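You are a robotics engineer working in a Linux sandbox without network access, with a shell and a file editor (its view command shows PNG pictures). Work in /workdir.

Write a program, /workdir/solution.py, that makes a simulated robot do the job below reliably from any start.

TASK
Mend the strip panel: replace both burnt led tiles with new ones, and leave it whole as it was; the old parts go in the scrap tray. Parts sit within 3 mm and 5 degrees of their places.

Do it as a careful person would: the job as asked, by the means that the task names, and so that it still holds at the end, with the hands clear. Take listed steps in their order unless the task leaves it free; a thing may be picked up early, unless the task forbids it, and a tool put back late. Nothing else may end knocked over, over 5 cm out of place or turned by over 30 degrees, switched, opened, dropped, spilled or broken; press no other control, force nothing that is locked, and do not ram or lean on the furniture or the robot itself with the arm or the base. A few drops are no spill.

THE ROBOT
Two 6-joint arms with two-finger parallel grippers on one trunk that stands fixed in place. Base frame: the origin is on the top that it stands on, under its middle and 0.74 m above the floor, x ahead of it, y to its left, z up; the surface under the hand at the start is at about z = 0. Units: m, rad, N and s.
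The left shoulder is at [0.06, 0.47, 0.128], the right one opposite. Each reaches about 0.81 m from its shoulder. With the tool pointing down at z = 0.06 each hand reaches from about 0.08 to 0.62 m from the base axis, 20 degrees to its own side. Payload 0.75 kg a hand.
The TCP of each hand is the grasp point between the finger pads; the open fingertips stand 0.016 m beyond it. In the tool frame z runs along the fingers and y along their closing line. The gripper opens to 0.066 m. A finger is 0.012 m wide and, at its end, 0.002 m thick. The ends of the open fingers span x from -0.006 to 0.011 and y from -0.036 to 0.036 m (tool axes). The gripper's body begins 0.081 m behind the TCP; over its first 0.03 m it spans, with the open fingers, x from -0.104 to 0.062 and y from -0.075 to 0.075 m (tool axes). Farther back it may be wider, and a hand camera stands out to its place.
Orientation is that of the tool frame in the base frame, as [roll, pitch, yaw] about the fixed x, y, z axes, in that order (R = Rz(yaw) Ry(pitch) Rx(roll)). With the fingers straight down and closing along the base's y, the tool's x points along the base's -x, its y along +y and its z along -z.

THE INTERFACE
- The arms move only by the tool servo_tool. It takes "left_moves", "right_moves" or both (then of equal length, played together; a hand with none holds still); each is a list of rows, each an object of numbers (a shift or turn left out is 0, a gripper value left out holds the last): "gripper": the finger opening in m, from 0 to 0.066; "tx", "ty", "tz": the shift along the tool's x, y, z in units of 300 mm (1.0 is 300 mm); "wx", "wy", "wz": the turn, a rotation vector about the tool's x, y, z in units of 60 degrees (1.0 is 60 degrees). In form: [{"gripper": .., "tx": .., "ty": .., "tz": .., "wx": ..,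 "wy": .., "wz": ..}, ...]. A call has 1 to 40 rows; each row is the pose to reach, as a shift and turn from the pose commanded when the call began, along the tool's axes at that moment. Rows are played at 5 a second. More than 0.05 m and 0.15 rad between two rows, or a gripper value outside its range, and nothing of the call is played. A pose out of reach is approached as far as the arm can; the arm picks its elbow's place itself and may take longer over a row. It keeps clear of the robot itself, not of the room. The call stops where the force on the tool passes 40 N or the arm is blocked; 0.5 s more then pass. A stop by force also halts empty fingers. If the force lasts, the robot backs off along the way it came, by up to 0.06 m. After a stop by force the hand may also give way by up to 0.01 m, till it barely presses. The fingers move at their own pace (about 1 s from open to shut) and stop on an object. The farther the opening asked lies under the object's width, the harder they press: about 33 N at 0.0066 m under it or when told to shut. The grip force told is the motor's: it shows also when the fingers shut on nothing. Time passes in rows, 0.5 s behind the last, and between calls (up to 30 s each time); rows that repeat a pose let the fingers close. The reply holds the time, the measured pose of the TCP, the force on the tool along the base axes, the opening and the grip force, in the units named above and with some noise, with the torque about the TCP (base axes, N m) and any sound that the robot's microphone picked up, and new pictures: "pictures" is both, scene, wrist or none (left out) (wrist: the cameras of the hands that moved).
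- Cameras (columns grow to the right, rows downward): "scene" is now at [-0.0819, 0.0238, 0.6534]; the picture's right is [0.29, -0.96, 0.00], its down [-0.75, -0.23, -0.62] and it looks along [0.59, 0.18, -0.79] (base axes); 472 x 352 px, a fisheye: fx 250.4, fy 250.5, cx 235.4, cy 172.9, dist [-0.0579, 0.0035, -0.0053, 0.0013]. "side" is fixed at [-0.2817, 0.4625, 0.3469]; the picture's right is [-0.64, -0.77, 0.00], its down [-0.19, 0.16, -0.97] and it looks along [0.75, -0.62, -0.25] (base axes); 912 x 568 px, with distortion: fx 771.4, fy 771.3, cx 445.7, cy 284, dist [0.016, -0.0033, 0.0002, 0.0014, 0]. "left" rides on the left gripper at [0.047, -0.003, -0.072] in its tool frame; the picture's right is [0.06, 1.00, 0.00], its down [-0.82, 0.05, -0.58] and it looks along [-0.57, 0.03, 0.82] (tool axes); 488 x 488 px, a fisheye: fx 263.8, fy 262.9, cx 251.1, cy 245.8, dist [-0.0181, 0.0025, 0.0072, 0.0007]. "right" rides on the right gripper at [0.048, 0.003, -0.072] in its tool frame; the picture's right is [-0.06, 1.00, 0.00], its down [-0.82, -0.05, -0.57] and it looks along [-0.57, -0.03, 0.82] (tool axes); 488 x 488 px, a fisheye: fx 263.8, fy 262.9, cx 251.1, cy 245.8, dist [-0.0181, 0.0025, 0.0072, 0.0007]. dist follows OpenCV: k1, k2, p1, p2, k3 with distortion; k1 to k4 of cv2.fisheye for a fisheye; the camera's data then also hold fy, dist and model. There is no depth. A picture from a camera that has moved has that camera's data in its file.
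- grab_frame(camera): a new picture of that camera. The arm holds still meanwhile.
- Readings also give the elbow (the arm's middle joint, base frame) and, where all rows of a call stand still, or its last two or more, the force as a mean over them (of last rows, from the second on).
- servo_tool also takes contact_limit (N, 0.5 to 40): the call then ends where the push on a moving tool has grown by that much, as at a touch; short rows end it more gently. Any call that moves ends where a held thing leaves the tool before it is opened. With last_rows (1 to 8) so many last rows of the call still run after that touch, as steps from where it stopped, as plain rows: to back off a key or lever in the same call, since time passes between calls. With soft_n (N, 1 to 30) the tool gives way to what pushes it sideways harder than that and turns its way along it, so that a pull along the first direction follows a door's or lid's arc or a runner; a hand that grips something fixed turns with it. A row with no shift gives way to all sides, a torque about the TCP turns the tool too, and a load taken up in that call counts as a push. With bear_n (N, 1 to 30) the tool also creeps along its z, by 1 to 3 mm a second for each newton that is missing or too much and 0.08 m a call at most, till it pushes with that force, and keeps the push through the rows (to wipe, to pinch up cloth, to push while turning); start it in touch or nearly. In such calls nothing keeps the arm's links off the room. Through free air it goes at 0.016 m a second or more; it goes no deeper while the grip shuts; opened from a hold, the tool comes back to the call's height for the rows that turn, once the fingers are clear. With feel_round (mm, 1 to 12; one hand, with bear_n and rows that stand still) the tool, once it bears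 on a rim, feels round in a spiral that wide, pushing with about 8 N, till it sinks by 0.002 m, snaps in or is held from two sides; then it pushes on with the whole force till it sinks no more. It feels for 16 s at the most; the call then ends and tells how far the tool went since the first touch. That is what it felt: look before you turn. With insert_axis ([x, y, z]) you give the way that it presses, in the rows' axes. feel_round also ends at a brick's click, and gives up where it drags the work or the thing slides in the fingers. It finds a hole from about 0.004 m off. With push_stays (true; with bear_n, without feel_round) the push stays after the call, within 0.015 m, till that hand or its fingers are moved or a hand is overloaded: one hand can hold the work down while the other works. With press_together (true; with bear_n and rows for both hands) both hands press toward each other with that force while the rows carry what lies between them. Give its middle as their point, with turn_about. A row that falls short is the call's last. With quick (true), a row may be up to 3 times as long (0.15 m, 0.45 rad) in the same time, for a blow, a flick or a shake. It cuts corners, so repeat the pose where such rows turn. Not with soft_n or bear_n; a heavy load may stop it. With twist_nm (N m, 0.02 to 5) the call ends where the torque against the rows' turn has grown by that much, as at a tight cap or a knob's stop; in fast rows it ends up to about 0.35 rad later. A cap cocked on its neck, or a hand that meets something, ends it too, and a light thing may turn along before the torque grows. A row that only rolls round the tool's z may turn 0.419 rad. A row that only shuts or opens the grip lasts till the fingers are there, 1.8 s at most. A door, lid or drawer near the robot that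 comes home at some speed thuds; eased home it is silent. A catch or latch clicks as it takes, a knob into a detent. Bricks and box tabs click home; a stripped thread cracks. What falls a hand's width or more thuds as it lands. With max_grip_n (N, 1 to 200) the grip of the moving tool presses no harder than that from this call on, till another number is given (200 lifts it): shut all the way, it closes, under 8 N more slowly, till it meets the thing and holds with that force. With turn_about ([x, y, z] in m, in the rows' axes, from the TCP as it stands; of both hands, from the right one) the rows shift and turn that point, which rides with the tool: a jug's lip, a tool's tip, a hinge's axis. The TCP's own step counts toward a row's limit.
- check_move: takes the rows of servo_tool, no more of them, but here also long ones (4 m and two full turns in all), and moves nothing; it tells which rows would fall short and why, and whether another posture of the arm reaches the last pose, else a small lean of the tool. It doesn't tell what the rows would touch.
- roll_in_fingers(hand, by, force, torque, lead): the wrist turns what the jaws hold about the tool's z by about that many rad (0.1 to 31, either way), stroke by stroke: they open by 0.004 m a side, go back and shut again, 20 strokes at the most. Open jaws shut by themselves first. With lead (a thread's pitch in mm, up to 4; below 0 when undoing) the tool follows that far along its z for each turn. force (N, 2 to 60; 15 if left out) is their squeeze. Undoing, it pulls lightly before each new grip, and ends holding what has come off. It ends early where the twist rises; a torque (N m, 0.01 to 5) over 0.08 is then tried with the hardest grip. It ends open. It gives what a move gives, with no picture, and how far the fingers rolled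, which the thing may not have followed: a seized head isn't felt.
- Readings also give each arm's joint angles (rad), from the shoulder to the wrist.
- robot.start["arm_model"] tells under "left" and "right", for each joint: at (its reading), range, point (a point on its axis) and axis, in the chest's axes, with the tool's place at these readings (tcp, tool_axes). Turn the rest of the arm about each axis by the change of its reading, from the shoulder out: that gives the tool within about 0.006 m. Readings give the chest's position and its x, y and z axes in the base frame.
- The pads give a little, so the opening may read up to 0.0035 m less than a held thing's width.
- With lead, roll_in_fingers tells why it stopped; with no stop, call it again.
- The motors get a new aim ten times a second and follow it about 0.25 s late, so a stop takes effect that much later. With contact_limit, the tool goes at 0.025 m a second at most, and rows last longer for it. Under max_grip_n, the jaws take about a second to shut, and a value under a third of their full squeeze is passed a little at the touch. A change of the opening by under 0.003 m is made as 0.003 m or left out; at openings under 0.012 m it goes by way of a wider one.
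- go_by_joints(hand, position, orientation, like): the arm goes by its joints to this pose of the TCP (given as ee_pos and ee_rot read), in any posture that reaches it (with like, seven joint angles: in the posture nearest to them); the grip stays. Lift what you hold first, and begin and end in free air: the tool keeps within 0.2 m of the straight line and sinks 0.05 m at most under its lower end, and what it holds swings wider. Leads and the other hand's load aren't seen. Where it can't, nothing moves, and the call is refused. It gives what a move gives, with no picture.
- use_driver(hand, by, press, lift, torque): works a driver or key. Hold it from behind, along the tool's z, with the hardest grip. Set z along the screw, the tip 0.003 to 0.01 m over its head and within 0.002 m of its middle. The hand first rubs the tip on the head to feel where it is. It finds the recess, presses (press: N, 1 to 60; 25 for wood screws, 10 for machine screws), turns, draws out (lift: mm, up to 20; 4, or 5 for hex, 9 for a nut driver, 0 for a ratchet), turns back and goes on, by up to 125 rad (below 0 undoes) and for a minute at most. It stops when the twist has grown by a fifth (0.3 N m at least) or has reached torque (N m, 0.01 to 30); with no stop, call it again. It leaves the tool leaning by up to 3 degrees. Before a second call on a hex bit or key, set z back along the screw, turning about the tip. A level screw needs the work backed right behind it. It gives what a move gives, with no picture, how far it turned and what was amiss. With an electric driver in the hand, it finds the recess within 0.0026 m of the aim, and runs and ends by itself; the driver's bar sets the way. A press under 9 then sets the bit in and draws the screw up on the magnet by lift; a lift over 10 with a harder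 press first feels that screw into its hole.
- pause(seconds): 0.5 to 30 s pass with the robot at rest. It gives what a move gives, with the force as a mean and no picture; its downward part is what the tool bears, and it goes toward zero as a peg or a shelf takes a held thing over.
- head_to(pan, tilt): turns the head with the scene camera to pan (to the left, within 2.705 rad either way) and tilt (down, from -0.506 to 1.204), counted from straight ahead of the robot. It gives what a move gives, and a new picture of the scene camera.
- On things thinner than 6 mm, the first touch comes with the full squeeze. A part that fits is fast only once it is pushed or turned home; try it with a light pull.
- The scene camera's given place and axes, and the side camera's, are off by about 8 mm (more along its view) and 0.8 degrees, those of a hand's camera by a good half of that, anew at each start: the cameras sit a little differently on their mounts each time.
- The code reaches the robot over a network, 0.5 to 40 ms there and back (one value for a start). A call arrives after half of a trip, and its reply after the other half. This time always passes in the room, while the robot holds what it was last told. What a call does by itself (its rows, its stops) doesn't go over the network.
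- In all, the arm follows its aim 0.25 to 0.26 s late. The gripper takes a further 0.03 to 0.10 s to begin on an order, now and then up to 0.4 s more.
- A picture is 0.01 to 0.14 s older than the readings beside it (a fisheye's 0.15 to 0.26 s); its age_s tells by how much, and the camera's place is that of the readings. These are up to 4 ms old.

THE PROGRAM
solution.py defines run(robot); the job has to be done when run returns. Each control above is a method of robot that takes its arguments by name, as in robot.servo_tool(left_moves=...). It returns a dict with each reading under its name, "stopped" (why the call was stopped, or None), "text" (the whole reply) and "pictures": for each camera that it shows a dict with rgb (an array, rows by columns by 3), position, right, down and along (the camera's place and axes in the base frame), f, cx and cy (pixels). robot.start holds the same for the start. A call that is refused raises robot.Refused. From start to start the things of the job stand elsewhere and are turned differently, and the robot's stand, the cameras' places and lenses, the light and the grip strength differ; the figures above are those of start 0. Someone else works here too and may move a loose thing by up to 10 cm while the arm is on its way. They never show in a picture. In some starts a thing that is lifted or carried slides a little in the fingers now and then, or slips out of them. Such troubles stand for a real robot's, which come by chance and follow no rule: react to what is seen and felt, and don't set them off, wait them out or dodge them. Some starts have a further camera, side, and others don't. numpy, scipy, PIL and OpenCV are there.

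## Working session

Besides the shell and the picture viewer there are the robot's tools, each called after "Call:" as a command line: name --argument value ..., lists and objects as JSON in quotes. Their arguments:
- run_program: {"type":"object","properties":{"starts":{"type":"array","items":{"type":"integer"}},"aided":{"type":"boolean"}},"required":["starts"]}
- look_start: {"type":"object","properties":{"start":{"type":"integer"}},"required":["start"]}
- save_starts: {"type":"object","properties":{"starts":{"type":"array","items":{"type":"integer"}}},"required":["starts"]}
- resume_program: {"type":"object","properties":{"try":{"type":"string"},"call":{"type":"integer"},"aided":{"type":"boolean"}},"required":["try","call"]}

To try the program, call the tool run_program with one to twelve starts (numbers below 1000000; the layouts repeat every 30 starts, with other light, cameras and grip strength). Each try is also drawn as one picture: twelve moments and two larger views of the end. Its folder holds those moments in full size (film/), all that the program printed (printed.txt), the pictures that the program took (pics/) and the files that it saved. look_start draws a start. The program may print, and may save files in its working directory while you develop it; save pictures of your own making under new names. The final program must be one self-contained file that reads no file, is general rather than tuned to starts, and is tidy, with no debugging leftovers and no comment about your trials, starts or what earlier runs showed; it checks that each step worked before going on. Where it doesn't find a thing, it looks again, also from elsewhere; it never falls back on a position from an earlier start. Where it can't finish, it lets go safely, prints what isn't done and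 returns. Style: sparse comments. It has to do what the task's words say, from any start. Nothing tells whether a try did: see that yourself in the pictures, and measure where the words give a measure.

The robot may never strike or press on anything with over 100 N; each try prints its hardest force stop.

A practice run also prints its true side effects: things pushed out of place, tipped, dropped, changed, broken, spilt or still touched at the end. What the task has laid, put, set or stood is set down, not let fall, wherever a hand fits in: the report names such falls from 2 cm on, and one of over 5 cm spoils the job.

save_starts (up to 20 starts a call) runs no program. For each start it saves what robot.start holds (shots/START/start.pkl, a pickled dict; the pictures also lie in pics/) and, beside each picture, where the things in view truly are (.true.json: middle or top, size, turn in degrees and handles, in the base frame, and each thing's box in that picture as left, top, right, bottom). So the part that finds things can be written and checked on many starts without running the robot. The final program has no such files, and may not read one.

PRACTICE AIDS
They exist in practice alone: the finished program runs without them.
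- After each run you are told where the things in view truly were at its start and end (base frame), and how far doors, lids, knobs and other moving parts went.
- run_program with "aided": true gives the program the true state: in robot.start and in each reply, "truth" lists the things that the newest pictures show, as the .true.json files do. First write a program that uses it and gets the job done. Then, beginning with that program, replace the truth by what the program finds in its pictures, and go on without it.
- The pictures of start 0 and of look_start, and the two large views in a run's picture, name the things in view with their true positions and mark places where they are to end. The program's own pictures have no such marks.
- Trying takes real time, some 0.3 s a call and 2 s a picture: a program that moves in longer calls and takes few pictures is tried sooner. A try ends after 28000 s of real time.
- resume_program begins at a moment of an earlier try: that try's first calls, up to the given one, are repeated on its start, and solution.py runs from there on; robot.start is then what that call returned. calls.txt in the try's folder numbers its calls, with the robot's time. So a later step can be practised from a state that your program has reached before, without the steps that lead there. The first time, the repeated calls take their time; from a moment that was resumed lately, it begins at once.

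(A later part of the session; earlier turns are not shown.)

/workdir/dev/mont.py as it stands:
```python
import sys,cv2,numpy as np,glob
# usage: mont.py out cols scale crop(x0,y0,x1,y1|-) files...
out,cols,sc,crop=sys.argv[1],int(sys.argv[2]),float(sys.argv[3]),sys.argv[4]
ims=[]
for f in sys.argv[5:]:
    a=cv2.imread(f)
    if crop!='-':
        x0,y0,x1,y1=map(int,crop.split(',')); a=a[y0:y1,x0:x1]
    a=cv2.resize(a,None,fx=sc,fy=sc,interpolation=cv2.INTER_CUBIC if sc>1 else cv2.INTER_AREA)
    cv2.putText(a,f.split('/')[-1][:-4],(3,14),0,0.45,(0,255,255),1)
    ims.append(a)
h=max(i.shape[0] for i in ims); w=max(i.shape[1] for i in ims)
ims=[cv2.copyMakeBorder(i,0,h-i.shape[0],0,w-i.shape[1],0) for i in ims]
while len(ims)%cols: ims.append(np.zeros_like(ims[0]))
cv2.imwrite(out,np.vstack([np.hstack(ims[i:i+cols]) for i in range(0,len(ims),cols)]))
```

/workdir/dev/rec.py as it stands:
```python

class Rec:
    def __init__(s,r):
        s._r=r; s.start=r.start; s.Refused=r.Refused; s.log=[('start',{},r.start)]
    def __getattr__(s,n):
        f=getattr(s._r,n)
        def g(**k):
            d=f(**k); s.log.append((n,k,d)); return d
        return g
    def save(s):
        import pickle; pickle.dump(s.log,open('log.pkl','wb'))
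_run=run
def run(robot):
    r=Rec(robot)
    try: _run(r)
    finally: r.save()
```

```bash
cd /workdir; cat $(ls -d runs/*_start0 | tail -1)/printed.txt
```

```text
A plain
  0.1  -1.4   0.1 | -0.29  0.32 -0.10
  1.1   0.0  -0.1 |  0.06  0.02 -0.22
  0.9  -0.2  -0.1 |  0.17 -0.03 -0.39
  0.9  -0.5  -0.2 |  0.11 -0.03 -0.39
  0.9  -0.5   0.1 |  0.00  0.02  0.01
  0.8  -0.6   0.1 |  0.00  0.02  0.01
 -0.5   0.0   0.1 |  0.00  0.03  0.18
dither
 -0.6   0.6   3.2 |  0.40  0.02  0.07
  0.3  -1.1  -1.1 | -0.11  0.09 -0.10
 -0.5   1.2   1.2 |  0.29 -0.09  0.01
  0.4  -0.4  -0.2 | -0.23  0.09  0.13
  0.7   0.3  -0.4 |  0.11  0.03 -0.33
dither1
 -1.3   0.2   3.5 |  0.40  0.02  0.07
  1.7   0.8   0.2 |  0.40 -0.21  0.13
 -0.1  -1.6  -0.5 | -0.17  0.32 -0.50
  0.3   0.3   0.5 | -0.00 -0.09  0.13
  0.3   0.9  -0.6 |  0.11 -0.09  0.01
ilc 0.002
  1.8  -2.5  -4.5 | -0.57  0.61 -0.27
 -0.7  -0.1   0.5 |  0.11 -0.03 -0.10
 -1.9   0.6   0.0 |  0.00  0.02  0.13
  1.6   0.7   1.1 |  0.11 -0.32  0.01
  0.5  -0.7  -1.2 | -0.11  0.21 -0.10
 -0.1  -1.2   0.3 |  0.17 -0.03  0.07
 descend
  0.1  -0.5   2.5 |  0.17 -0.09  0.07
  0.0  -0.7   4.5 |  0.11 -0.03  0.07
 -0.5  -1.1   8.3 |  0.11 -0.03  0.07
 -0.7  -0.8  11.4 |  0.11 -0.03  0.07
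ilc 0.005
  0.5  -2.6  -4.8 | -0.57  0.49 -0.22
  1.2   0.1  -0.2 | -0.00 -0.03  0.13
 -1.1   0.1   0.6 |  0.23  0.02 -0.10
  0.8  -0.8   0.8 |  0.17 -0.09  0.07
 -0.2   0.7  -1.1 | -0.17  0.09 -0.10
  0.3  -0.5   0.2 | -0.17 -0.02  0.01
 descend
  0.5  -0.5   3.1 | -0.17 -0.02  0.01
  0.3  -0.3   6.2 | -0.17 -0.02  0.01
  0.1  -0.1   9.4 | -0.17 -0.02  0.01
  0.0   0.4  12.3 | -0.11 -0.02  0.01
joint
 -2.9   0.9   6.7 |  0.80 -0.49  0.19   e [  6.2 -19.5   6.7   0.9  -3.5   2.7] lag [  6.2 -19.5   6.7   0.9  -3.5   2.7]
  1.1  -0.9   0.1 | -0.11  0.21 -0.22   e [-4.   1.9 -3.3  1.9  5.  -0.7] lag [  2.1 -17.6   3.4   4.8   1.4   2.3]
  2.1   0.0  -0.1 |  0.11 -0.03 -0.10   e [-4.2  2.7 -3.7  0.7 -0.9 -2.6] lag [-4.6 -8.9 -5.3  7.5  2.7 -2.8]
  1.7   0.1  -0.5 |  0.11  0.02 -0.27   e [-3.7  2.9 -2.7  1.5 -1.6  0.7] lag [-8.3 -0.  -8.7  8.3 -2.  -2.3]
 -0.1   0.0  -0.5 | -0.23  0.09  0.01   e [ 0.6  3.  -2.8 -1.   4.   0.7] lag [ -7.7   3.  -11.5   7.3   0.4   0.9]
 -1.3   0.6  -1.4 | -0.29  0.03  0.18   e [ 4.3  3.3 -0.2 -2.4  1.3  1.6] lag [ -4.1   6.3 -11.7   2.9   4.8   1.9]
 -1.4   1.1  -1.4 | -0.11 -0.02  0.18   e [ 4.7  2.5  1.1 -1.5 -2.1  1.9] lag [  3.1   8.7 -10.4   1.1   2.7   4.9]
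  4.0  -0.2  -0.5 |  0.11  0.09 -0.10   e [-8.9  6.8 -8.5  2.5  1.  -7.7] lag [-8.9  6.8 -8.5  2.5  1.  -7.7]
  0.4  -0.1   0.3 |  0.11  0.09 -0.10   e [-2.  -0.3 -0.6  2.5  0.1 -0.8] lag [-10.9   6.5  -9.2   7.    3.7  -8.5]
 -0.1   0.1   0.2 | -0.00  0.09 -0.10   e [-0.3  0.5 -1.5  1.4  1.9  1.2] lag [-11.1   7.3 -10.    8.8   5.5  -7.3]
 -0.7   1.0   0.2 | -0.00 -0.32  0.30   e [ 4.7 -0.8  0.6 -4.8 -2.9  0.7] lag [-6.2  5.9 -9.4  4.   2.6 -4.2]
 -2.5   0.2   0.2 | -0.23  0.21  0.18   e [ 4.6 -0.8  0.5  0.7  5.6  1.2] lag [ 0.9 -0.9 -9.5  3.3  5.2 -3.6]
 -0.6   0.1  -0.2 |  0.00  0.09  0.01   e [ 0.7 -0.1  0.8  1.4  0.2  0.1] lag [ 3.7 -7.  -9.2  6.7  5.3 -1. ]
  0.0   0.6  -0.2 |  0.17 -0.09  0.13   e [ 0.6 -0.4  1.3  0.4 -4.3 -1.7] lag [ 3.6 -7.3 -2.9  7.8  0.9 -2.8]
 -0.8  -1.1  -4.9 | -0.40  0.32  0.07   e [-0.2  5.4  8.6  0.7 -5.1 -1.6] lag [-0.2  5.4  8.6  0.7 -5.1 -1.6]
 -0.9  -0.1  -0.5 | -0.11  0.44  0.01   e [-0.8  2.4 -1.9  5.3  5.5 -2.3] lag [-0.8  7.8  6.7  5.3  0.4 -5.3]
  0.5   0.7   1.1 |  0.17 -0.21  0.07   e [ 0.5 -1.1 -2.2 -1.3 -1.3 -0.3] lag [-2.5  6.7 -0.5  6.   2.1 -5.7]
  0.2   0.4   1.1 |  0.11 -0.09  0.07   e [ 0.2 -1.1 -2.  -0.2  0.6 -0.9] lag [-2.8 -0.4 -7.5  3.8 -0.2 -6.2]
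 -0.3  -0.5  -1.6 | -0.00  0.03 -0.22   e [-0.3 -0.4  6.1  0.5 -5.4  3.4] lag [-3.3 -6.8 -1.5  4.5 -6.2 -2.9]
 -1.2  -1.5  -0.6 | -0.29  0.32 -0.22   e [-0.5 -1.   3.6  1.8  4.7  2.9] lag [-3.5 -7.4  7.1  5.8 -1.5  2.5]
  0.9   1.3   2.3 |  0.23 -0.21 -0.10   e [ 0.3 -0.3 -7.5 -0.7  2.5  2.3] lag [ -2.7 -13.7  -0.4   6.7   4.    5.3]
```

```bash
cd /workdir; cat > dev/lib1.py <<'E'
import cv2
import numpy as np
from scipy.ndimage import map_coordinates
from scipy.optimize import least_squares
from scipy.spatial import cKDTree
from scipy.spatial.transform import Rotation

MM = 0.001
PITCH = 4.8 * MM
LED_Z = 0.054
OPEN = 0.066
UP = np.array([0.0, 0.0, 1.0])


def pose(R=None, p=(0, 0, 0)):
    T = np.eye(4)
    if R is not None:
        T[:3, :3] = R
    T[:3, 3] = p
    return T


def turn(v):
    return Rotation.from_rotvec(v).as_matrix()


def inv(T):
    return pose(T[:3, :3].T, -T[:3, :3].T @ T[:3, 3])


def apply(T, P):
    return np.asarray(P) @ T[:3, :3].T + T[:3, 3]


def gap(A, B):
    return np.r_[A[:3, 3] - B[:3, 3], Rotation.from_matrix(A[:3, :3] @ B[:3, :3].T).as_rotvec()]


def shift(T, e):
    return pose(turn(e[3:]) @ T[:3, :3], T[:3, 3] + e[:3])


def raised(T, h):
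    return pose(T[:3, :3], T[:3, 3] + h * UP)


def level(x, y, z, yaw=0.0):
    return pose(turn(yaw * UP), (x, y, z))


def pe(e):
    return '%5.1f %5.1f %5.1f | %5.2f %5.2f %5.2f' % (*(e[:3] * 1e3), *np.degrees(e[3:]))


class View:
    def __init__(self, pic):
        self.rgb = np.asarray(pic["rgb"])
        u, _, vt = np.linalg.svd(np.c_[pic["right"], pic["down"], pic["along"]])
        self.T = pose(u @ vt, pic["position"])
        self.f = np.array([pic["f"], pic.get("fy", pic["f"])])
        self.c = np.array([pic["cx"], pic["cy"]])
        self.k = np.asarray(pic["dist"], float)

    def bend(self, t):
        s, k = t * t, self.k
        return t * (1 + s * (k[0] + s * (k[1] + s * (k[2] + s * k[3]))))

    def project(self, P):
        r = np.maximum(np.hypot(P[..., 0], P[..., 1]), 1e-9)
        t = np.minimum(np.arctan2(r, P[..., 2]), 1.5)
        return P[..., :2] * (self.bend(t) / r)[..., None] * self.f + self.c

    def flat(self, T, box, res, img=None):
        xs, ys = np.arange(box[0], box[1], res), np.arange(box[2], box[3], res)
        px = self.project(xs[None, :, None] * T[:3, 0] + ys[:, None, None] * T[:3, 1] + T[:3, 3]).astype(np.float32)
        return cv2.remap(self.rgb if img is None else img, px[..., 0], px[..., 1], cv2.INTER_CUBIC)


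def find_dots(view, T, box, res=0.6 * MM):
    g = view.flat(T, box, res).min(2).astype(np.float32)
    wide = cv2.GaussianBlur(g, (0, 0), 2.2 * MM / res)
    d = cv2.GaussianBlur(g, (0, 0), 0.8 * MM / res) - wide
    top = (d >= cv2.dilate(d, np.ones((7, 7), np.uint8))) & (d > 0.03 * (wide + 12))
    top[[0, -1]] = top[:, [0, -1]] = False
    y, x = np.nonzero(top)
    dx, dy = (d[y, x + 1] - d[y, x - 1]) / 2, (d[y + 1, x] - d[y - 1, x]) / 2
    xx, yy = d[y, x + 1] + d[y, x - 1] - 2 * d[y, x], d[y + 1, x] + d[y - 1, x] - 2 * d[y, x]
    xy = (d[y + 1, x + 1] + d[y - 1, x - 1] - d[y + 1, x - 1] - d[y - 1, x + 1]) / 4
    det = xx * yy - xy * xy
    ok = det > 0.14 * (xx + yy) ** 2
    det = np.where(ok, det, 1)
    x, y = x - np.clip((yy * dx - xy * dy) / det, -1, 1), y - np.clip((xx * dy - xy * dx) / det, -1, 1)
    P = np.c_[box[0] + x * res, box[2] + y * res, 0 * x][ok]
    return P[:, :2], view.project(apply(T, P))


def lattices(P, least=12):
    if len(P) < least:
        return []
    tree = cKDTree(P)
    dist, near = tree.query(P, 5)
    used, found = np.zeros(len(P), bool), []
    for s in np.argsort(dist[:, 4] / dist[:, 1]):
        if used[s] or not 0.7 * PITCH < dist[s, 1] < 1.3 * PITCH or dist[s, 4] > 1.3 * dist[s, 1]:
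            continue
        v = P[near[s, 1:]] - P[s]
        v = v[np.argsort((np.arctan2(v[:, 1], v[:, 0]) + np.pi / 4) % (2 * np.pi))]
        if np.linalg.norm(v[:2] + v[2:], axis=1).max() > 0.2 * PITCH:
            continue
        cells, mine, todo = {(0, 0): s}, {s}, [((0, 0), (v[:2] - v[2:]) / 2)]
        while todo:
            (i, j), basis = todo.pop(0)
            for axis, sign in ((0, 1), (0, -1), (1, 1), (1, -1)):
                key = (i + sign * (axis == 0), j + sign * (axis == 1))
                if key in cells:
                    continue
                miss, n = tree.query(P[cells[i, j]] + sign * basis[axis])
                if miss < 0.2 * PITCH and n not in mine and not used[n]:
                    new = basis.copy()
                    new[axis] = 0.7 * basis[axis] + 0.3 * sign * (P[n] - P[cells[i, j]])
                    cells[key] = n
                    mine.add(n)
                    todo.append((key, new))
        cells = {(i, j): n for (i, j), n in cells.items()
                 if any({(i + a, j), (i, j + b), (i + a, j + b)} <= cells.keys() for a in (1, -1) for b in (1, -1))}
        if len(cells) >= least:
            ids = np.array(list(cells.values()))
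            used[ids] = True
            found.append((np.array(list(cells)), ids))
    return sorted(found, key=lambda f: -len(f[1]))


def grid(ij, rows):
    return np.c_[(ij[:, 0] - 3.5) * PITCH, (ij[:, 1] - (rows - 1) / 2) * PITCH, 0 * ij[:, 0]]


def fit(view, T, P, px):
    r = least_squares(lambda e: (view.project(apply(shift(T, e), P)) - px).ravel(), np.zeros(6),
                      x_scale=[MM] * 3 + [0.02] * 3, loss="soft_l1", f_scale=0.4)
    return shift(T, r.x), r.fun.std()


def finger_edges():
    points, dirs, sides = [], [], []
    for s in (1, -1):
        outer = np.array([[16.8, s * 53.3, -30], [7.1, s * 34.9, 16]]) * MM
        tip = np.array([[7.1, s * 33, 16], [-2.8, s * 33, 16]]) * MM
        inner = np.array([[-2.8, s * 33, 16], [-21.5, s * 37.8, -40]]) * MM
        for (a, b), ts in ((outer, np.linspace(0.05, 0.9, 12)), (tip, np.linspace(0.2, 0.8, 6)), (inner, np.linspace(0.08, 0.98, 12))):
            points += [a + (b - a) * t for t in ts]
            dirs += [(b - a) / np.linalg.norm(b - a)] * len(ts)
            sides += [s] * len(ts)
    return np.array(points), np.array(dirs), np.array(sides)


def find_mount(views, told):
    view = views[0]
    g = cv2.GaussianBlur(np.max([v.rgb.max(2) for v in views], 0).astype(np.float32), (0, 0), 0.7)
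    P, D, S = finger_edges()

    def at(px):
        return map_coordinates(g, [px[..., 1], px[..., 0]], order=1, mode="nearest")

    def outline(e):
        X = inv(shift(told, e))
        px = view.project(apply(X, P))
        t = view.project(apply(X, P + 0.1 * MM * D)) - px
        return px, np.c_[-t[:, 1], t[:, 0]] * (S / np.linalg.norm(t, axis=1))[:, None]

    normal = outline(np.zeros(6))[1]
    moves = np.stack(np.meshgrid(*[np.arange(-16, 17, 2) * MM] * 3), -1).reshape(-1, 3)
    px = view.project(apply(inv(told), P)[None] - (moves @ told[:3, :3])[:, None])
    score = np.clip(np.log((at(px + 5 * normal) + 15) / (at(px - 5 * normal) + 15)), 0, 0.7).mean(1)
    e = np.r_[moves[score.argmax()], 0, 0, 0]
    for reach in (8, 3, 3):
        px, normal = outline(e)
        steps = np.arange(-reach, reach + 0.1, 0.25)
        scan = px[:, None] + steps[None, :, None] * normal[:, None]
        rise = at(scan + normal[:, None]) - at(scan - normal[:, None])
        edge, ok = px + steps[rise.argmax(1), None] * normal, rise.max(1) > 8
        e = least_squares(lambda e: np.r_[((outline(e)[0] - edge) * normal).sum(1)[ok], e / ([0.01] * 3 + [0.003] * 3)],
                          e, loss="cauchy", f_scale=0.6, x_scale=[MM] * 3 + [0.01] * 3).x
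    return shift(told, e)


class Chain:
    def __init__(self, model, chest):
        self.keep = [i for i, a in enumerate(model["axis"]) if np.linalg.norm(a) > 0.5]
        self.at = np.array(model["at"])[self.keep]
        self.range = np.array(model["range"])[self.keep]
        self.points = np.array(model["point"])[self.keep] + chest
        self.axes = np.array(model["axis"])[self.keep]
        self.axes /= np.linalg.norm(self.axes, axis=1)[:, None]
        u, _, vt = np.linalg.svd(np.array(model["tool_axes"]).T)
        self.tool = pose(u @ vt, np.array(model["tcp"]) + chest)

    def frames(self, q):
        T, axes, points = np.eye(4), [], []
        for R, a, p in zip(turn(self.axes * (q - self.at)[:, None]), self.axes, self.points):
            axes.append(T[:3, :3] @ a)
            points.append(apply(T, p))
            T = T @ pose(R, p - R @ p)
        return T @ self.tool, np.array(axes), np.array(points)

    def forward(self, q):
        return self.frames(q)[0]

    def solve(self, goal, q):
        for _ in range(40):
            T, axes, points = self.frames(q)
            J = np.r_[np.cross(axes, T[:3, 3] - points).T, axes.T]
            dq = np.linalg.solve(J.T @ J + 1e-6 * np.eye(6), J.T @ gap(goal, T))
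            q = q + dq * min(1, 0.3 / (abs(dq).max() + 1e-12))
            if abs(dq).max() < 1e-6:
                break
        return q


def line(A, B, step=0.03):
    e = gap(B, A)
    n = max(1, int(np.ceil(max(np.linalg.norm(e[:3]) / step, np.linalg.norm(e[3:]) / 0.13))))
    return [shift(A, e * (i + 1) / n) for i in range(n)]


class Hand:
    def __init__(self, robot, side):
        self.robot, self.side = robot, side
        self.chain = Chain(robot.start["arm_model"][side], np.array(robot.start["chest position"]))
        self.take(robot.start)
        self.aim = self.read
        self.first = View(robot.start["pictures"][side])
        self.told = self.mount = inv(self.read) @ self.first.T
        self.bias, self.local, self.fixes = np.zeros(12), np.zeros(6), []

    def take(self, reply):
        self.reply, key = reply, self.side + "_"
        self.read = pose(Rotation.from_euler("xyz", reply[key + "ee_rot"]).as_matrix(), reply[key + "ee_pos"])
        self.q = self.chain.solve(self.read, np.array(reply[key + "joint angles"])[self.chain.keep])
        self.force, self.width = np.array(reply[key + "ft_force"]), reply[key + "width"]

    def model(self, q, bias):
        return shift(self.chain.forward(q + bias[:6]), np.r_[bias[6:9], 0, 0, 0])

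    def tcp(self):
        return shift(self.model(self.q, self.bias), self.local)

    def eye(self, bias=None):
        return shift(self.mount, np.r_[0, 0, 0, (self.bias if bias is None else bias)[9:]])

    def reading_for(self, goal):
        goal = shift(shift(goal, -self.local), np.r_[-self.bias[6:9], 0, 0, 0])
        return self.chain.forward(self.chain.solve(goal, self.q + self.bias[:6]) - self.bias[:6])

    def learn(self, camera):
        self.fixes.append((self.q, camera))
        prior = [0.03, 0.015, 0.015, 0.06, 0.03, 0.04] + [0.015] * 3 + [0.005] * 3

        def misses(b):
            each = [gap(T, self.model(q, b) @ self.eye(b)) / ([0.5 * MM] * 3 + [0.003] * 3) for q, T in self.fixes[-12:]]
            return np.concatenate(each + [b / prior])

        self.bias = least_squares(misses, self.bias, x_scale=prior, loss="soft_l1").x
        self.anchor(camera)

    def anchor(self, camera):
        self.local = gap(camera @ inv(self.eye()), self.model(self.q, self.bias))

    def look(self):
        view = View(self.robot.grab_frame(camera=self.side)["pictures"][self.side])
        view.T = self.tcp() @ self.eye()
        return view

    def play(self, aims, grip=None, **options):
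        rows = []
        for T in aims:
            e = gap(inv(self.aim) @ T, np.eye(4))
            rows.append(dict(zip(("tx", "ty", "tz", "wx", "wy", "wz"), map(float, np.r_[e[:3] / 0.3, e[3:] * 3 / np.pi]))))
            if grip is not None:
                rows[-1]["gripper"] = float(grip)
        self.take(self.robot.servo_tool(**{self.side + "_moves": rows}, **options))
        if self.reply["stopped"]:
            way = gap(aims[-1], self.aim)
            done = gap(self.read, self.aim)[:3] @ way[:3] / max(way[:3] @ way[:3], 1e-9)
            self.aim = shift(self.aim, way * done)
        else:
            self.aim = aims[-1]
        return self.reply

    def move(self, goal, step=0.03, **options):
        aim = self.reading_for(goal)
        return self.play(line(self.aim, aim, step) + [aim], **options)

    def nudge(self, e, step=0.01, hold=1, **options):
        aim = shift(self.aim, np.r_[e, np.zeros(6 - len(e))])
        return self.play(line(self.aim, aim, step) + [aim] * hold, **options)

    def settle(self, goal, tol=(1, 1, 1.5, 0.6), tries=8):
        limit = np.r_[np.array(tol[:3]) * MM, [np.radians(tol[3])] * 3]
        for n in range(tries):
            e = gap(goal, self.tcp())
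            if (abs(e) < limit).all():
                break
            self.nudge(e)
        print('  settle', n, pe(gap(goal, self.tcp())))

    def grip(self, width, **options):
        return self.play([self.aim] * 7, grip=width, **options)

    def says(self):
        return [l for l in self.reply['text'].split('\n') if not l.startswith(('left_','right_','chest','head','time_s','right joints','left joints'))]


def down(x, y, z, yaw, lean=0.0):
    return pose(turn(yaw * UP) @ np.diag([1.0, -1, -1]) @ turn([0, lean, 0]), (x, y, z))


def find_grid(view, prior, rows, whole=False, margin=0.03):
    T = inv(view.T) @ prior
    half = rows * PITCH / 2 + margin
    P, px = find_dots(view, T, (-0.02 - margin, 0.02 + margin, -half, half))
    for ij, ids in lattices(P):
        ij = ij - ij.min(0)
        guess = np.round(np.median(P[ids] / PITCH + [3.5, (rows - 1) / 2] - ij, 0)).astype(int)
        for axis, n in ((0, 8), (1, rows)):
            count = np.bincount(ij[:, axis])
            if len(count) >= n:
                guess[axis] = -np.argmax(np.convolve(count, np.ones(n), "valid"))
            elif whole:
                return None
        ij = ij + guess
        ok = ((ij >= 0) & (ij < (8, rows))).all(1)
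        T, rms = fit(view, T, grid(ij[ok], rows), px[ids[ok]])
        print('  grid', rows, 'n', ok.sum(), 'rms %.2f' % rms, 'vs prior', pe(gap(view.T @ T, prior)))
        return T
E
cat > dev/e5.py <<'E'
W=level(0.31,-0.01,LED_Z)
def fix(A,learn=True,**k):
    v=A.look(); T=find_grid(v,W,48,**k)
    if T is not None: (A.learn if learn else A.anchor)(W@inv(T))
    return v
def tr(A,names=('burnt',)):
    return [(t['centre'],t['yaw'],t['tilt']) for t in A.reply.get('truth',[]) if any(n in t['name'] for n in names) and t['centre'][1]<-0.02]
def st(A,tag,names=('burnt',)):
    print(tag,'tcp',np.round(A.tcp()[:3,3]*1e3,1),'lag',np.round(gap(A.aim,A.read)[:3]*1e3,1),'F',A.force,'w',A.width,A.says(),tr(A,names))
def pull(A,names=('burnt',)):
    for i in range(10):
        A.nudge([0,0,0.005]); 
        if 'pop' in A.reply['text']: break
        F=A.force
    st(A,'pulled %d'%i,names)
def prep(robot):
    L=Hand(robot,'left'); A=Hand(robot,'right'); Y=-np.pi/2
    L.move(down(0.25,0.3,0.25,np.pi))
    A.move(down(0.31,-0.068,0.17,Y)); v=A.look(); A.mount=find_mount([v,A.first],A.told); print(pe(gap(A.mount,A.told)))
    fix(A,whole=True)
    for z in (0.12,0.08):
        A.move(down(0.31,-0.068,z,Y)); fix(A)
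    G=down(0.31,-0.068,0.057,Y); A.settle(raised(G,0.02)); A.nudge([0,0,-0.02]); A.settle(G); fix(A)
    A.grip(0); st(A,'grip'); pull(A,('mask',))
    A.nudge([0,0,0.05]); A.move(down(0.2,-0.17,0.11,Y)); A.move(down(0.2,-0.17,0.035,Y)); A.nudge([0,0,-0.03],contact_limit=5); st(A,'parked',('mask',))
    A.grip(OPEN); A.nudge([0,0,0.08],0.03)
    return L,A,Y
def run(robot):
    L,A,Y=prep(robot)
    G=down(0.31,-0.106,0.057,Y)
    A.move(raised(G,0.05)); fix(A); A.move(raised(G,0.02)); A.settle(raised(G,0.02)); fix(A); A.nudge([0,0,-0.02]); A.settle(G); fix(A)
    A.grip(0); st(A,'grip'); fix(A,False); home=A.tcp(); robot.grab_frame(camera='side')
    pull(A); A.nudge([0,0,0.03]); A.look(); robot.grab_frame(camera='side')
    A.move(down(0.31,-0.17,0.12,Y)); A.look(); robot.grab_frame(camera='side')
    A.move(down(0.36,-0.1,0.12,Y)); A.look()
    A.move(raised(home,0.04))
    for off in ((0,0),(0.002,0),(0,0.0015),(0,-0.0015)):
        print('--- offset',off)
        H=shift(home,np.r_[off[0],off[1],0.02,0,0,0])
        A.move(raised(H,0.01)); A.settle(H,(0.5,0.5,2,0.5)); 
        for i in range(14):
            A.nudge([0,0,-0.003],0.001,pictures='wrist' if i in (3,7) else 'none'); st(A,'dn')
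            if 'click' in A.reply['text'] or A.reply['stopped']: break
        A.look()
        if 'click' in A.reply['text']: pull(A)
        A.move(raised(home,0.04))
E
cat dev/lib1.py dev/e5.py dev/rec.py > solution.py
```

```text
(no output)
```

Call:
run_program --starts '[0]' --aided true

```text
start 0: the program ran to its end; ended at 146 s after 124 calls; force stops 2, the hardest at 43 N; side effects: sr burnt5 is still touched; picture: runs/007_start0/film.png
truly, at the start (base frame, m): led tile middle [0.31, 0.086, 0.044], turned -90.0 degrees; led tile middle [0.439, -0.013, 0.008], turned -6.0 degrees; led tile middle [0.31, 0.009, 0.044], turned -90.0 degrees; led tile middle [0.31, -0.029, 0.044], turned -90.0 degrees; led tile middle [0.31, -0.068, 0.044], turned -90.0 degrees; led tile middle [0.158, 0.007, 0.008], turned -18.0 degrees; louvred mask middle [0.31, 0.048, 0.046], turned -90.0 degrees; louvred mask middle [0.31, -0.068, 0.046], turned -90.0 degrees; burnt led tile middle [0.31, 0.048, 0.044], turned -90.0 degrees; burnt led tile middle [0.31, -0.106, 0.044], turned -90.0 degrees; scrap tray inside top [0.33, -0.285, 0.004], turned -90.0 degrees; scrap tray middle [0.33, -0.285, 0.013], turned -90.0 degrees; leaflet middle [0.623, 0.054, 0.133], turned -85.0 degrees; blue driver middle [0.36, 0.475, 0.01], turned -89.0 degrees; short green bar middle [0.265, 0.475, 0.009], turned -2.0 degrees
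truly, at the end (base frame, m): led tile middle [0.31, 0.086, 0.044], turned -90.0 degrees; led tile middle [0.439, -0.013, 0.008], turned -6.0 degrees; led tile middle [0.31, 0.009, 0.044], turned -90.0 degrees; led tile middle [0.31, -0.029, 0.044], turned -90.0 degrees; led tile middle [0.31, -0.068, 0.044], turned -90.0 degrees; led tile middle [0.158, 0.007, 0.008], turned -18.0 degrees; louvred mask middle [0.31, 0.048, 0.046], turned -90.0 degrees; louvred mask middle [0.205, -0.171, 0.01], turned -90.0 degrees; burnt led tile middle [0.31, 0.048, 0.044], turned -90.0 degrees; burnt led tile middle [0.314, -0.105, 0.078], turned -89.0 degrees; scrap tray inside top [0.33, -0.285, 0.004], turned -90.0 degrees; scrap tray middle [0.33, -0.285, 0.013], turned -90.0 degrees; short green bar middle [0.265, 0.475, 0.009], turned -2.0 degrees; blue driver middle [0.36, 0.475, 0.01], turned -89.0 degrees; long green bar middle [0.265, 0.525, 0.009], turned -94.0 degrees; leaflet middle [0.623, 0.054, 0.133], turned -85.0 degrees
, 'stopped in row 4 (right hand): the force on the tool passed its limit at 42 N (the readings are from after the stop); the commanded pose is now the measured one'] [([0.311, -0.105, 0.05], -90.0, 8)]
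--- offset (0, -0.0015)
  settle 7  -0.5   1.3   1.4 |  0.37 -0.02  0.18
dn tcp [ 309.9 -109.3   72. ] lag [-9.8 -2.1  0.3] F [0.1 0.7 0.7] w 0.0365 ['stops so far: 2, the hardest at 43 N'] [([0.31, -0.11, 0.062], -90.0, 8)]
dn tcp [ 310.4 -108.4   71.9] lag [-10.4  -3.   -2.6] F [0.6 0.4 1.9] w 0.0365 ['stops so far: 2, the hardest at 43 N'] [([0.311, -0.109, 0.062], -90.0, 8)]
dn tcp [ 310.8 -107.7   70.7] lag [-10.9  -3.6  -4.4] F [-0.4  0.2  1.8] w 0.0365 ['stops so far: 2, the hardest at 43 N'] [([0.311, -0.108, 0.061], -90.0, 8)]
dn tcp [ 311.3 -107.    67.6] lag [-11.4  -4.3  -4.3] F [0.2 0.8 1.9] w 0.0365 ['stops so far: 2, the hardest at 43 N'] [([0.311, -0.107, 0.058], -90.0, 8)]
dn tcp [ 311.4 -106.9   64.9] lag [-11.6  -4.3  -4.6] F [0.3 0.3 0.6] w 0.0365 ['stops so far: 2, the hardest at 43 N'] [([0.311, -0.107, 0.055], -90.0, 8)]
dn tcp [ 311.4 -106.7   61.7] lag [-11.7  -4.5  -4.4] F [-0.1  1.   1.8] w 0.0365 ['stops so far: 2, the hardest at 43 N'] [([0.312, -0.107, 0.052], -90.0, 8)]
dn tcp [ 311.3 -106.8   60.7] lag [-11.6  -4.4  -6.4] F [-0.7 -0.6  8.1] w 0.0365 ['stops so far: 2, the hardest at 43 N'] [([0.311, -0.107, 0.051], -90.0, 8)]
dn tcp [ 311.3 -106.8   60.6] lag [-11.6  -4.4  -9.3] F [-1.1 -1.  13. ] w 0.0365 ['stops so far: 2, the hardest at 43 N'] [([0.311, -0.107, 0.051], -90.0, 8)]
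dn tcp [ 311.2 -106.8   60.5] lag [-11.6  -4.4 -12.2] F [-2.8 -3.1 16.6] w 0.0365 ['stops so far: 2, the hardest at 43 N'] [([0.311, -0.107, 0.051], -90.0, 8)]
dn tcp [ 311.2 -106.7   60.4] lag [-11.6  -4.5 -15.1] F [-4.5 -5.3 18.2] w 0.0365 ['stops so far: 2, the hardest at 43 N'] [([0.311, -0.107, 0.051], -90.0, 8)]
dn tcp [ 309.9 -104.7   57.5] lag [-10.4  -6.4 -15.3] F [-5.6 -5.3 19.7] w 0.0365 ['stops so far: 2, the hardest at 43 N'] [([0.31, -0.105, 0.048], -90.0, 6)]
dn tcp [ 310.  -104.8   57.4] lag [-10.5  -6.3 -18.2] F [-5.4 -5.8 23.4] w 0.0365 ['stops so far: 2, the hardest at 43 N'] [([0.31, -0.105, 0.048], -90.0, 7)]
dn tcp [ 310.  -104.9   57. ] lag [-10.5  -6.2 -20.8] F [ -6.4 -10.   23.3] w 0.0365 ['stops so far: 2, the hardest at 43 N'] [([0.31, -0.106, 0.048], -90.0, 8)]
dn tcp [ 310.  -105.    56.3] lag [-10.5  -6.1 -23.1] F [ -8.8 -13.7  28. ] w 0.0365 ['stops so far: 2, the hardest at 43 N'] [([0.31, -0.106, 0.048], -90.0, 9)]
```

```bash
cd /workdir; cat $(ls -d runs/*_start0 | tail -1)/printed.txt | cut -c1-200
```

```text
 -3.5   3.1   1.6 |  0.02  0.07  0.01
  grid 48 n 349 rms 0.11 vs prior -13.5   9.1   5.4 |  3.77  4.38 -1.18
  grid 48 n 349 rms 0.13 vs prior   0.1   0.4  -0.6 |  0.14  0.15 -0.08
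  grid 48 n 317 rms 0.15 vs prior   0.5  -0.3   0.1 | -0.03  0.02 -0.01
  settle 1   0.3  -0.2  -0.1 | -0.24 -0.11  0.03
  settle 0  -0.1  -0.8  -0.1 | -0.23 -0.21 -0.14
  grid 48 n 277 rms 0.19 vs prior  -0.2  -0.2   0.6 |  0.07 -0.06  0.02
grip tcp [310.1 -67.2  56.1] lag [-0.3 -2.2 -5. ] F [-0.8 -0.8  4.8] w 0.0434 [] [([0.31, -0.106, 0.044], -90.0, 0)]
pulled 2 tcp [309.8 -67.9  59.8] lag [ 0.2 -1.6  6.3] F [ 1.8  3.7 -5. ] w 0.0434 ['heard: pop'] [([0.31, -0.069, 0.05], -90.0, 0)]
parked tcp [ 203.2 -169.4   20.9] lag [-3.9 -0.3  0. ] F [-0.6 -1.1 -0.5] w 0.0434 ["stopped in row 3 (right hand): the force on the tool changed by as much as was asked; the commanded pose now lies o
  grid 48 n 284 rms 0.13 vs prior  -0.2   0.7   0.2 | -0.13 -0.05  0.02
  settle 1  -0.6   0.0   0.1 |  0.21  0.11  0.10
  grid 48 n 274 rms 0.22 vs prior  -0.4  -1.0  -0.2 |  0.05  0.04 -0.03
  settle 0  -0.5   0.0   0.1 |  0.35 -0.04 -0.12
  grid 48 n 240 rms 0.16 vs prior   0.2   0.1  -0.3 |  0.00  0.02 -0.01
grip tcp [ 310.  -106.1   56.8] lag [-2.2 -3.8 -6. ] F [-0.1  1.1  4.9] w 0.0365 [] [([0.31, -0.106, 0.044], -90.0, 0)]
  grid 48 n 243 rms 0.29 vs prior   0.1   0.0   0.6 | -0.01  0.02 -0.04
pulled 1 tcp [ 309.6 -106.2   58.4] lag [-1.7 -3.8  1.7] F [ 1.1  3.6 -3.3] w 0.0365 ['heard: pop'] [([0.31, -0.106, 0.046], -90.0, 0)]
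--- offset (0, 0)
  settle 2   0.0  -0.2   0.8 |  0.26 -0.13 -0.09
dn tcp [ 309.5 -105.7   73. ] lag [-7.2 -0.4 -6.4] F [0.2 0.8 1.5] w 0.0365 [] [([0.31, -0.106, 0.061], -90.0, 0)]
dn tcp [ 308.7 -106.1   69.8] lag [-6.5 -0.  -6.2] F [0.8 1.  1.7] w 0.0365 [] [([0.309, -0.106, 0.058], -90.0, 0)]
dn tcp [ 308.6 -106.3   66.9] lag [-6.4  0.2 -6.4] F [0.7 0.6 2.1] w 0.0365 [] [([0.309, -0.106, 0.055], -90.0, 0)]
dn tcp [ 308.6 -105.8   63.6] lag [-6.5 -0.2 -6. ] F [-0.7 -0.7  1.4] w 0.0365 [] [([0.309, -0.106, 0.052], -90.0, 0)]
dn tcp [ 308.5 -105.5   60.7] lag [-6.4 -0.5 -6.1] F [-0.1 -0.5  2.1] w 0.0365 [] [([0.309, -0.106, 0.049], -90.0, 0)]
dn tcp [ 309.3 -105.4   60.1] lag [-7.3 -0.5 -8.5] F [-1.  -2.   8.2] w 0.0365 [] [([0.309, -0.106, 0.049], -90.0, 0)]
dn tcp [ 309.4 -105.4   60. ] lag [ -7.4  -0.5 -11.4] F [-1.3 -5.  13.1] w 0.0365 [] [([0.309, -0.106, 0.049], -90.0, 0)]
dn tcp [ 309.4 -105.5   59.9] lag [ -7.4  -0.4 -14.3] F [-1.8 -4.9 16.9] w 0.0365 [] [([0.309, -0.106, 0.048], -90.0, 0)]
dn tcp [ 309.4 -105.6   59.8] lag [ -7.5  -0.3 -17.2] F [-3.4 -7.  21. ] w 0.0365 [] [([0.309, -0.106, 0.048], -90.0, 0)]
dn tcp [ 309.5 -105.6   59.7] lag [ -7.6  -0.3 -20.1] F [-4.6 -8.8 22.8] w 0.0365 [] [([0.31, -0.106, 0.048], -90.0, 0)]
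dn tcp [ 309.5 -105.7   59.6] lag [ -7.6  -0.2 -23. ] F [ -5.9 -10.8  29. ] w 0.0365 [] [([0.31, -0.106, 0.048], -90.0, 1)]
dn tcp [ 309.6 -106.1   55.1] lag [ -7.8   0.2 -21.5] F [-4.6 -8.7 25.8] w 0.0365 ['heard: snap'] [([0.31, -0.106, 0.044], -90.0, 0)]
dn tcp [ 309.6 -106.1   55. ] lag [ -7.8   0.2 -24.4] F [ -5.8 -12.   31.1] w 0.0365 [] [([0.31, -0.106, 0.044], -90.0, 0)]
dn tcp [ 309.7 -106.    54.9] lag [ -7.9   0.1 -27.3] F [ -6.1 -12.3  35.1] w 0.0365 [] [([0.31, -0.106, 0.044], -90.0, 0)]
--- offset (0.002, 0)
  settle 2  -0.5   0.2  -0.1 | -0.13  0.37 -0.11
dn tcp [ 313.  -105.9   73.3] lag [-4.  -2.4 -6.7] F [-0.4  0.7  1.3] w 0.0365 [] [([0.313, -0.106, 0.062], -90.0, 0)]
dn tcp [ 313.1 -105.7   70.3] lag [-4.2 -2.6 -6.7] F [-0.5 -0.5  2.4] w 0.0365 [] [([0.313, -0.106, 0.059], -90.0, 0)]
dn tcp [ 313.6 -105.1   66.8] lag [-4.7 -3.2 -6.2] F [1.  0.  1.3] w 0.0365 [] [([0.314, -0.105, 0.056], -90.0, 0)]
dn tcp [ 313.5 -105.2   63.6] lag [-4.7 -3.  -6. ] F [0.2 0.7 1.7] w 0.0365 [] [([0.314, -0.106, 0.053], -90.0, 0)]
dn tcp [ 313.6 -105.2   61.2] lag [-4.9 -3.  -6.6] F [-0.3 -0.1  5.7] w 0.0365 [] [([0.314, -0.106, 0.05], -90.0, 0)]
dn tcp [ 313.6 -105.2   61.2] lag [-4.9 -3.  -9.6] F [-1.  -1.7  9.9] w 0.0365 [] [([0.314, -0.106, 0.05], -90.0, 0)]
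dn tcp [ 313.7 -105.3   61.1] lag [ -5.   -2.9 -12.5] F [-2.3 -3.8 15.5] w 0.0365 [] [([0.314, -0.106, 0.05], -90.0, 0)]
dn tcp [ 313.8 -105.3   61.1] lag [ -5.1  -2.9 -15.5] F [-3.7 -4.5 18.8] w 0.0365 [] [([0.314, -0.106, 0.05], -90.0, 0)]
dn tcp [ 313.8 -105.3   61.1] lag [ -5.1  -2.9 -18.5] F [-4.  -5.5 21.2] w 0.0365 [] [([0.314, -0.106, 0.05], -90.0, 0)]
dn tcp [ 313.8 -105.3   61. ] lag [ -5.2  -2.9 -21.4] F [-5.1 -6.7 25.9] w 0.0365 [] [([0.314, -0.106, 0.05], -90.0, 0)]
dn tcp [ 313.8 -105.3   60.9] lag [ -5.2  -2.9 -24.3] F [-6.8 -9.2 30.1] w 0.0365 [] [([0.314, -0.106, 0.05], -90.0, 1)]
dn tcp [ 313.7 -105.1   60.4] lag [ -5.2  -3.1 -26.9] F [ -7.7 -10.5  33.2] w 0.0367 ['heard: pop'] [([0.314, -0.105, 0.05], -90.0, 1)]
dn tcp [ 313.7 -104.9   60.2] lag [ -5.2  -3.2 -29.7] F [ -8.5 -12.   35. ] w 0.0367 [] [([0.314, -0.105, 0.05], -90.0, 2)]
dn tcp [ 313.6 -104.9   60.4] lag [-5.1 -3.2  0. ] F [0.6 1.  0.7] w 0.0367 ['heard: snap', 'stops so far: 1, the hardest at 43 N', 'stopped in row 3 (right hand): the force on the tool passed its lim
--- offset (0, 0.0015)
  settle 2   0.4   0.3  -0.1 |  0.13  0.01  0.09
dn tcp [ 310.  -104.5   73.3] lag [-8.3 -3.1 -4.2] F [-0.3  0.2  1.6] w 0.0367 ['stops so far: 1, the hardest at 43 N'] [([0.31, -0.105, 0.063], -91.0, 2)]
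dn tcp [ 310.  -104.    70.1] lag [-8.4 -3.5 -4. ] F [ 0.6 -0.5  1.4] w 0.0367 ['stops so far: 1, the hardest at 43 N'] [([0.31, -0.105, 0.06], -91.0, 2)]
dn tcp [ 310.1 -104.    68.4] lag [-8.5 -3.5 -5.3] F [0.8 0.5 1.4] w 0.0367 ['stops so far: 1, the hardest at 43 N'] [([0.31, -0.105, 0.058], -91.0, 2)]
dn tcp [ 310.2 -103.7   64.8] lag [-8.7 -3.8 -4.7] F [ 0.6 -0.2  1.4] w 0.0367 ['stops so far: 1, the hardest at 43 N'] [([0.31, -0.104, 0.054], -91.0, 2)]
dn tcp [ 310.2 -103.8   64.6] lag [-8.7 -3.7 -7.5] F [ 0.  -1.7  7.6] w 0.0367 ['stops so far: 1, the hardest at 43 N'] [([0.31, -0.105, 0.054], -91.0, 2)]
dn tcp [ 310.2 -103.9   64.3] lag [ -8.7  -3.6 -10.2] F [ 0.4 -4.2 11.5] w 0.0367 ['stops so far: 1, the hardest at 43 N'] [([0.31, -0.105, 0.054], -91.0, 2)]
dn tcp [ 310.3 -104.2   62.5] lag [ -8.9  -3.2 -11.4] F [-1.  -5.1 12.7] w 0.0365 ['stops so far: 1, the hardest at 43 N'] [([0.31, -0.105, 0.052], -90.0, 3)]
dn tcp [ 310.7 -104.3   60.3] lag [ -9.3  -3.1 -12.2] F [-1.7 -6.2 12.4] w 0.0365 ['stops so far: 1, the hardest at 43 N'] [([0.311, -0.105, 0.051], -90.0, 7)]
dn tcp [ 310.7 -104.4   59.8] lag [ -9.4  -3.  -14.7] F [-2.9 -5.  18.2] w 0.0365 ['stops so far: 1, the hardest at 43 N'] [([0.311, -0.105, 0.05], -90.0, 8)]
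dn tcp [ 310.5 -104.4   59.7] lag [ -9.2  -3.  -17.6] F [-4.2 -7.5 21.9] w 0.0365 ['stops so far: 1, the hardest at 43 N'] [([0.311, -0.105, 0.05], -90.0, 8)]
dn tcp [ 310.4 -104.4   59.7] lag [ -9.1  -3.  -20.6] F [ -5.2 -10.5  25.7] w 0.0365 ['stops so far: 1, the hardest at 43 N'] [([0.311, -0.105, 0.05], -90.0, 8)]
dn tcp [ 310.4 -104.5   59.6] lag [ -9.1  -2.9 -23.5] F [ -6.5 -11.   30.9] w 0.0365 ['stops so far: 1, the hardest at 43 N'] [([0.311, -0.105, 0.05], -90.0, 8)]
dn tcp [ 310.4 -104.4   59.5] lag [ -9.1  -2.9 -26.4] F [ -6.9 -13.6  34.5] w 0.0365 ['stops so far: 1, the hardest at 43 N'] [([0.311, -0.105, 0.05], -90.0, 8)]
dn tcp [ 310.3 -104.4   59.9] lag [-9.  -2.9  0. ] F [1.  1.4 1.7] w 0.0365 ['stops so far: 2, the hardest at 43 N', 'stopped in row 4 (right hand): the force on the tool passed its limit at 42 N (the
--- offset (0, -0.0015)
  settle 7  -0.5   1.3   1.4 |  0.37 -0.02  0.18
dn tcp [ 309.9 -109.3   72. ] lag [-9.8 -2.1  0.3] F [0.1 0.7 0.7] w 0.0365 ['stops so far: 2, the hardest at 43 N'] [([0.31, -0.11, 0.062], -90.0, 8)]
dn tcp [ 310.4 -108.4   71.9] lag [-10.4  -3.   -2.6] F [0.6 0.4 1.9] w 0.0365 ['stops so far: 2, the hardest at 43 N'] [([0.311, -0.109, 0.062], -90.0, 8)]
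dn tcp [ 310.8 -107.7   70.7] lag [-10.9  -3.6  -4.4] F [-0.4  0.2  1.8] w 0.0365 ['stops so far: 2, the hardest at 43 N'] [([0.311, -0.108, 0.061], -90.0, 8)]
dn tcp [ 311.3 -107.    67.6] lag [-11.4  -4.3  -4.3] F [0.2 0.8 1.9] w 0.0365 ['stops so far: 2, the hardest at 43 N'] [([0.311, -0.107, 0.058], -90.0, 8)]
dn tcp [ 311.4 -106.9   64.9] lag [-11.6  -4.3  -4.6] F [0.3 0.3 0.6] w 0.0365 ['stops so far: 2, the hardest at 43 N'] [([0.311, -0.107, 0.055], -90.0, 8)]
dn tcp [ 311.4 -106.7   61.7] lag [-11.7  -4.5  -4.4] F [-0.1  1.   1.8] w 0.0365 ['stops so far: 2, the hardest at 43 N'] [([0.312, -0.107, 0.052], -90.0, 8)]
dn tcp [ 311.3 -106.8   60.7] lag [-11.6  -4.4  -6.4] F [-0.7 -0.6  8.1] w 0.0365 ['stops so far: 2, the hardest at 43 N'] [([0.311, -0.107, 0.051], -90.0, 8)]
dn tcp [ 311.3 -106.8   60.6] lag [-11.6  -4.4  -9.3] F [-1.1 -1.  13. ] w 0.0365 ['stops so far: 2, the hardest at 43 N'] [([0.311, -0.107, 0.051], -90.0, 8)]
dn tcp [ 311.2 -106.8   60.5] lag [-11.6  -4.4 -12.2] F [-2.8 -3.1 16.6] w 0.0365 ['stops so far: 2, the hardest at 43 N'] [([0.311, -0.107, 0.051], -90.0, 8)]
dn tcp [ 311.2 -106.7   60.4] lag [-11.6  -4.5 -15.1] F [-4.5 -5.3 18.2] w 0.0365 ['stops so far: 2, the hardest at 43 N'] [([0.311, -0.107, 0.051], -90.0, 8)]
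dn tcp [ 309.9 -104.7   57.5] lag [-10.4  -6.4 -15.3] F [-5.6 -5.3 19.7] w 0.0365 ['stops so far: 2, the hardest at 43 N'] [([0.31, -0.105, 0.048], -90.0, 6)]
dn tcp [ 310.  -104.8   57.4] lag [-10.5  -6.3 -18.2] F [-5.4 -5.8 23.4] w 0.0365 ['stops so far: 2, the hardest at 43 N'] [([0.31, -0.105, 0.048], -90.0, 7)]
dn tcp [ 310.  -104.9   57. ] lag [-10.5  -6.2 -20.8] F [ -6.4 -10.   23.3] w 0.0365 ['stops so far: 2, the hardest at 43 N'] [([0.31, -0.106, 0.048], -90.0, 8)]
dn tcp [ 310.  -105.    56.3] lag [-10.5  -6.1 -23.1] F [ -8.8 -13.7  28. ] w 0.0365 ['stops so far: 2, the hardest at 43 N'] [([0.31, -0.106, 0.048], -90.0, 9)]
```

```bash
cd /workdir; P=runs/007_start0/pics; ls $P/*.png | xargs -n1 basename | tr '\n' ' '
```

```text
000_left.png 000_right.png 000_scene.png 000_side.png 004_right.png 005_right.png 007_right.png 009_right.png 012_right.png 027_right.png 030_right.png 033_right.png 035_right.png 036_side.png 041_right.png 042_side.png 044_right.png 045_side.png 047_right.png 057_right.png 062_right.png 070_right.png 080_right.png 085_right.png 094_right.png 103_right.png 108_right.png 117_right.png 133_right.png 138_right.png 146_right.png 
```

```bash
cd /workdir; P=runs/007_start0/pics; python3 dev/mont.py tmp/a.png 4 2 140,110,370,430 $P/035_right.png $P/041_right.png $P/044_right.png $P/047_right.png;  python3 dev/mont.py tmp/b.png 3 5 460,300,580,410 $P/036_side.png $P/042_side.png $P/045_side.png; python3 -c "
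import cv2,numpy as np
a=cv2.imread('tmp/a.png');b=cv2.imread('tmp/b.png'); b=cv2.resize(b,(a.shape[1],int(b.shape[0]*a.shape[1]/b.shape[1])))
cv2.imwrite('tmp/a.png',(255*(np.vstack([a,b])/255.)**0.65).astype(np.uint8))"
```

```text
(no output)
```

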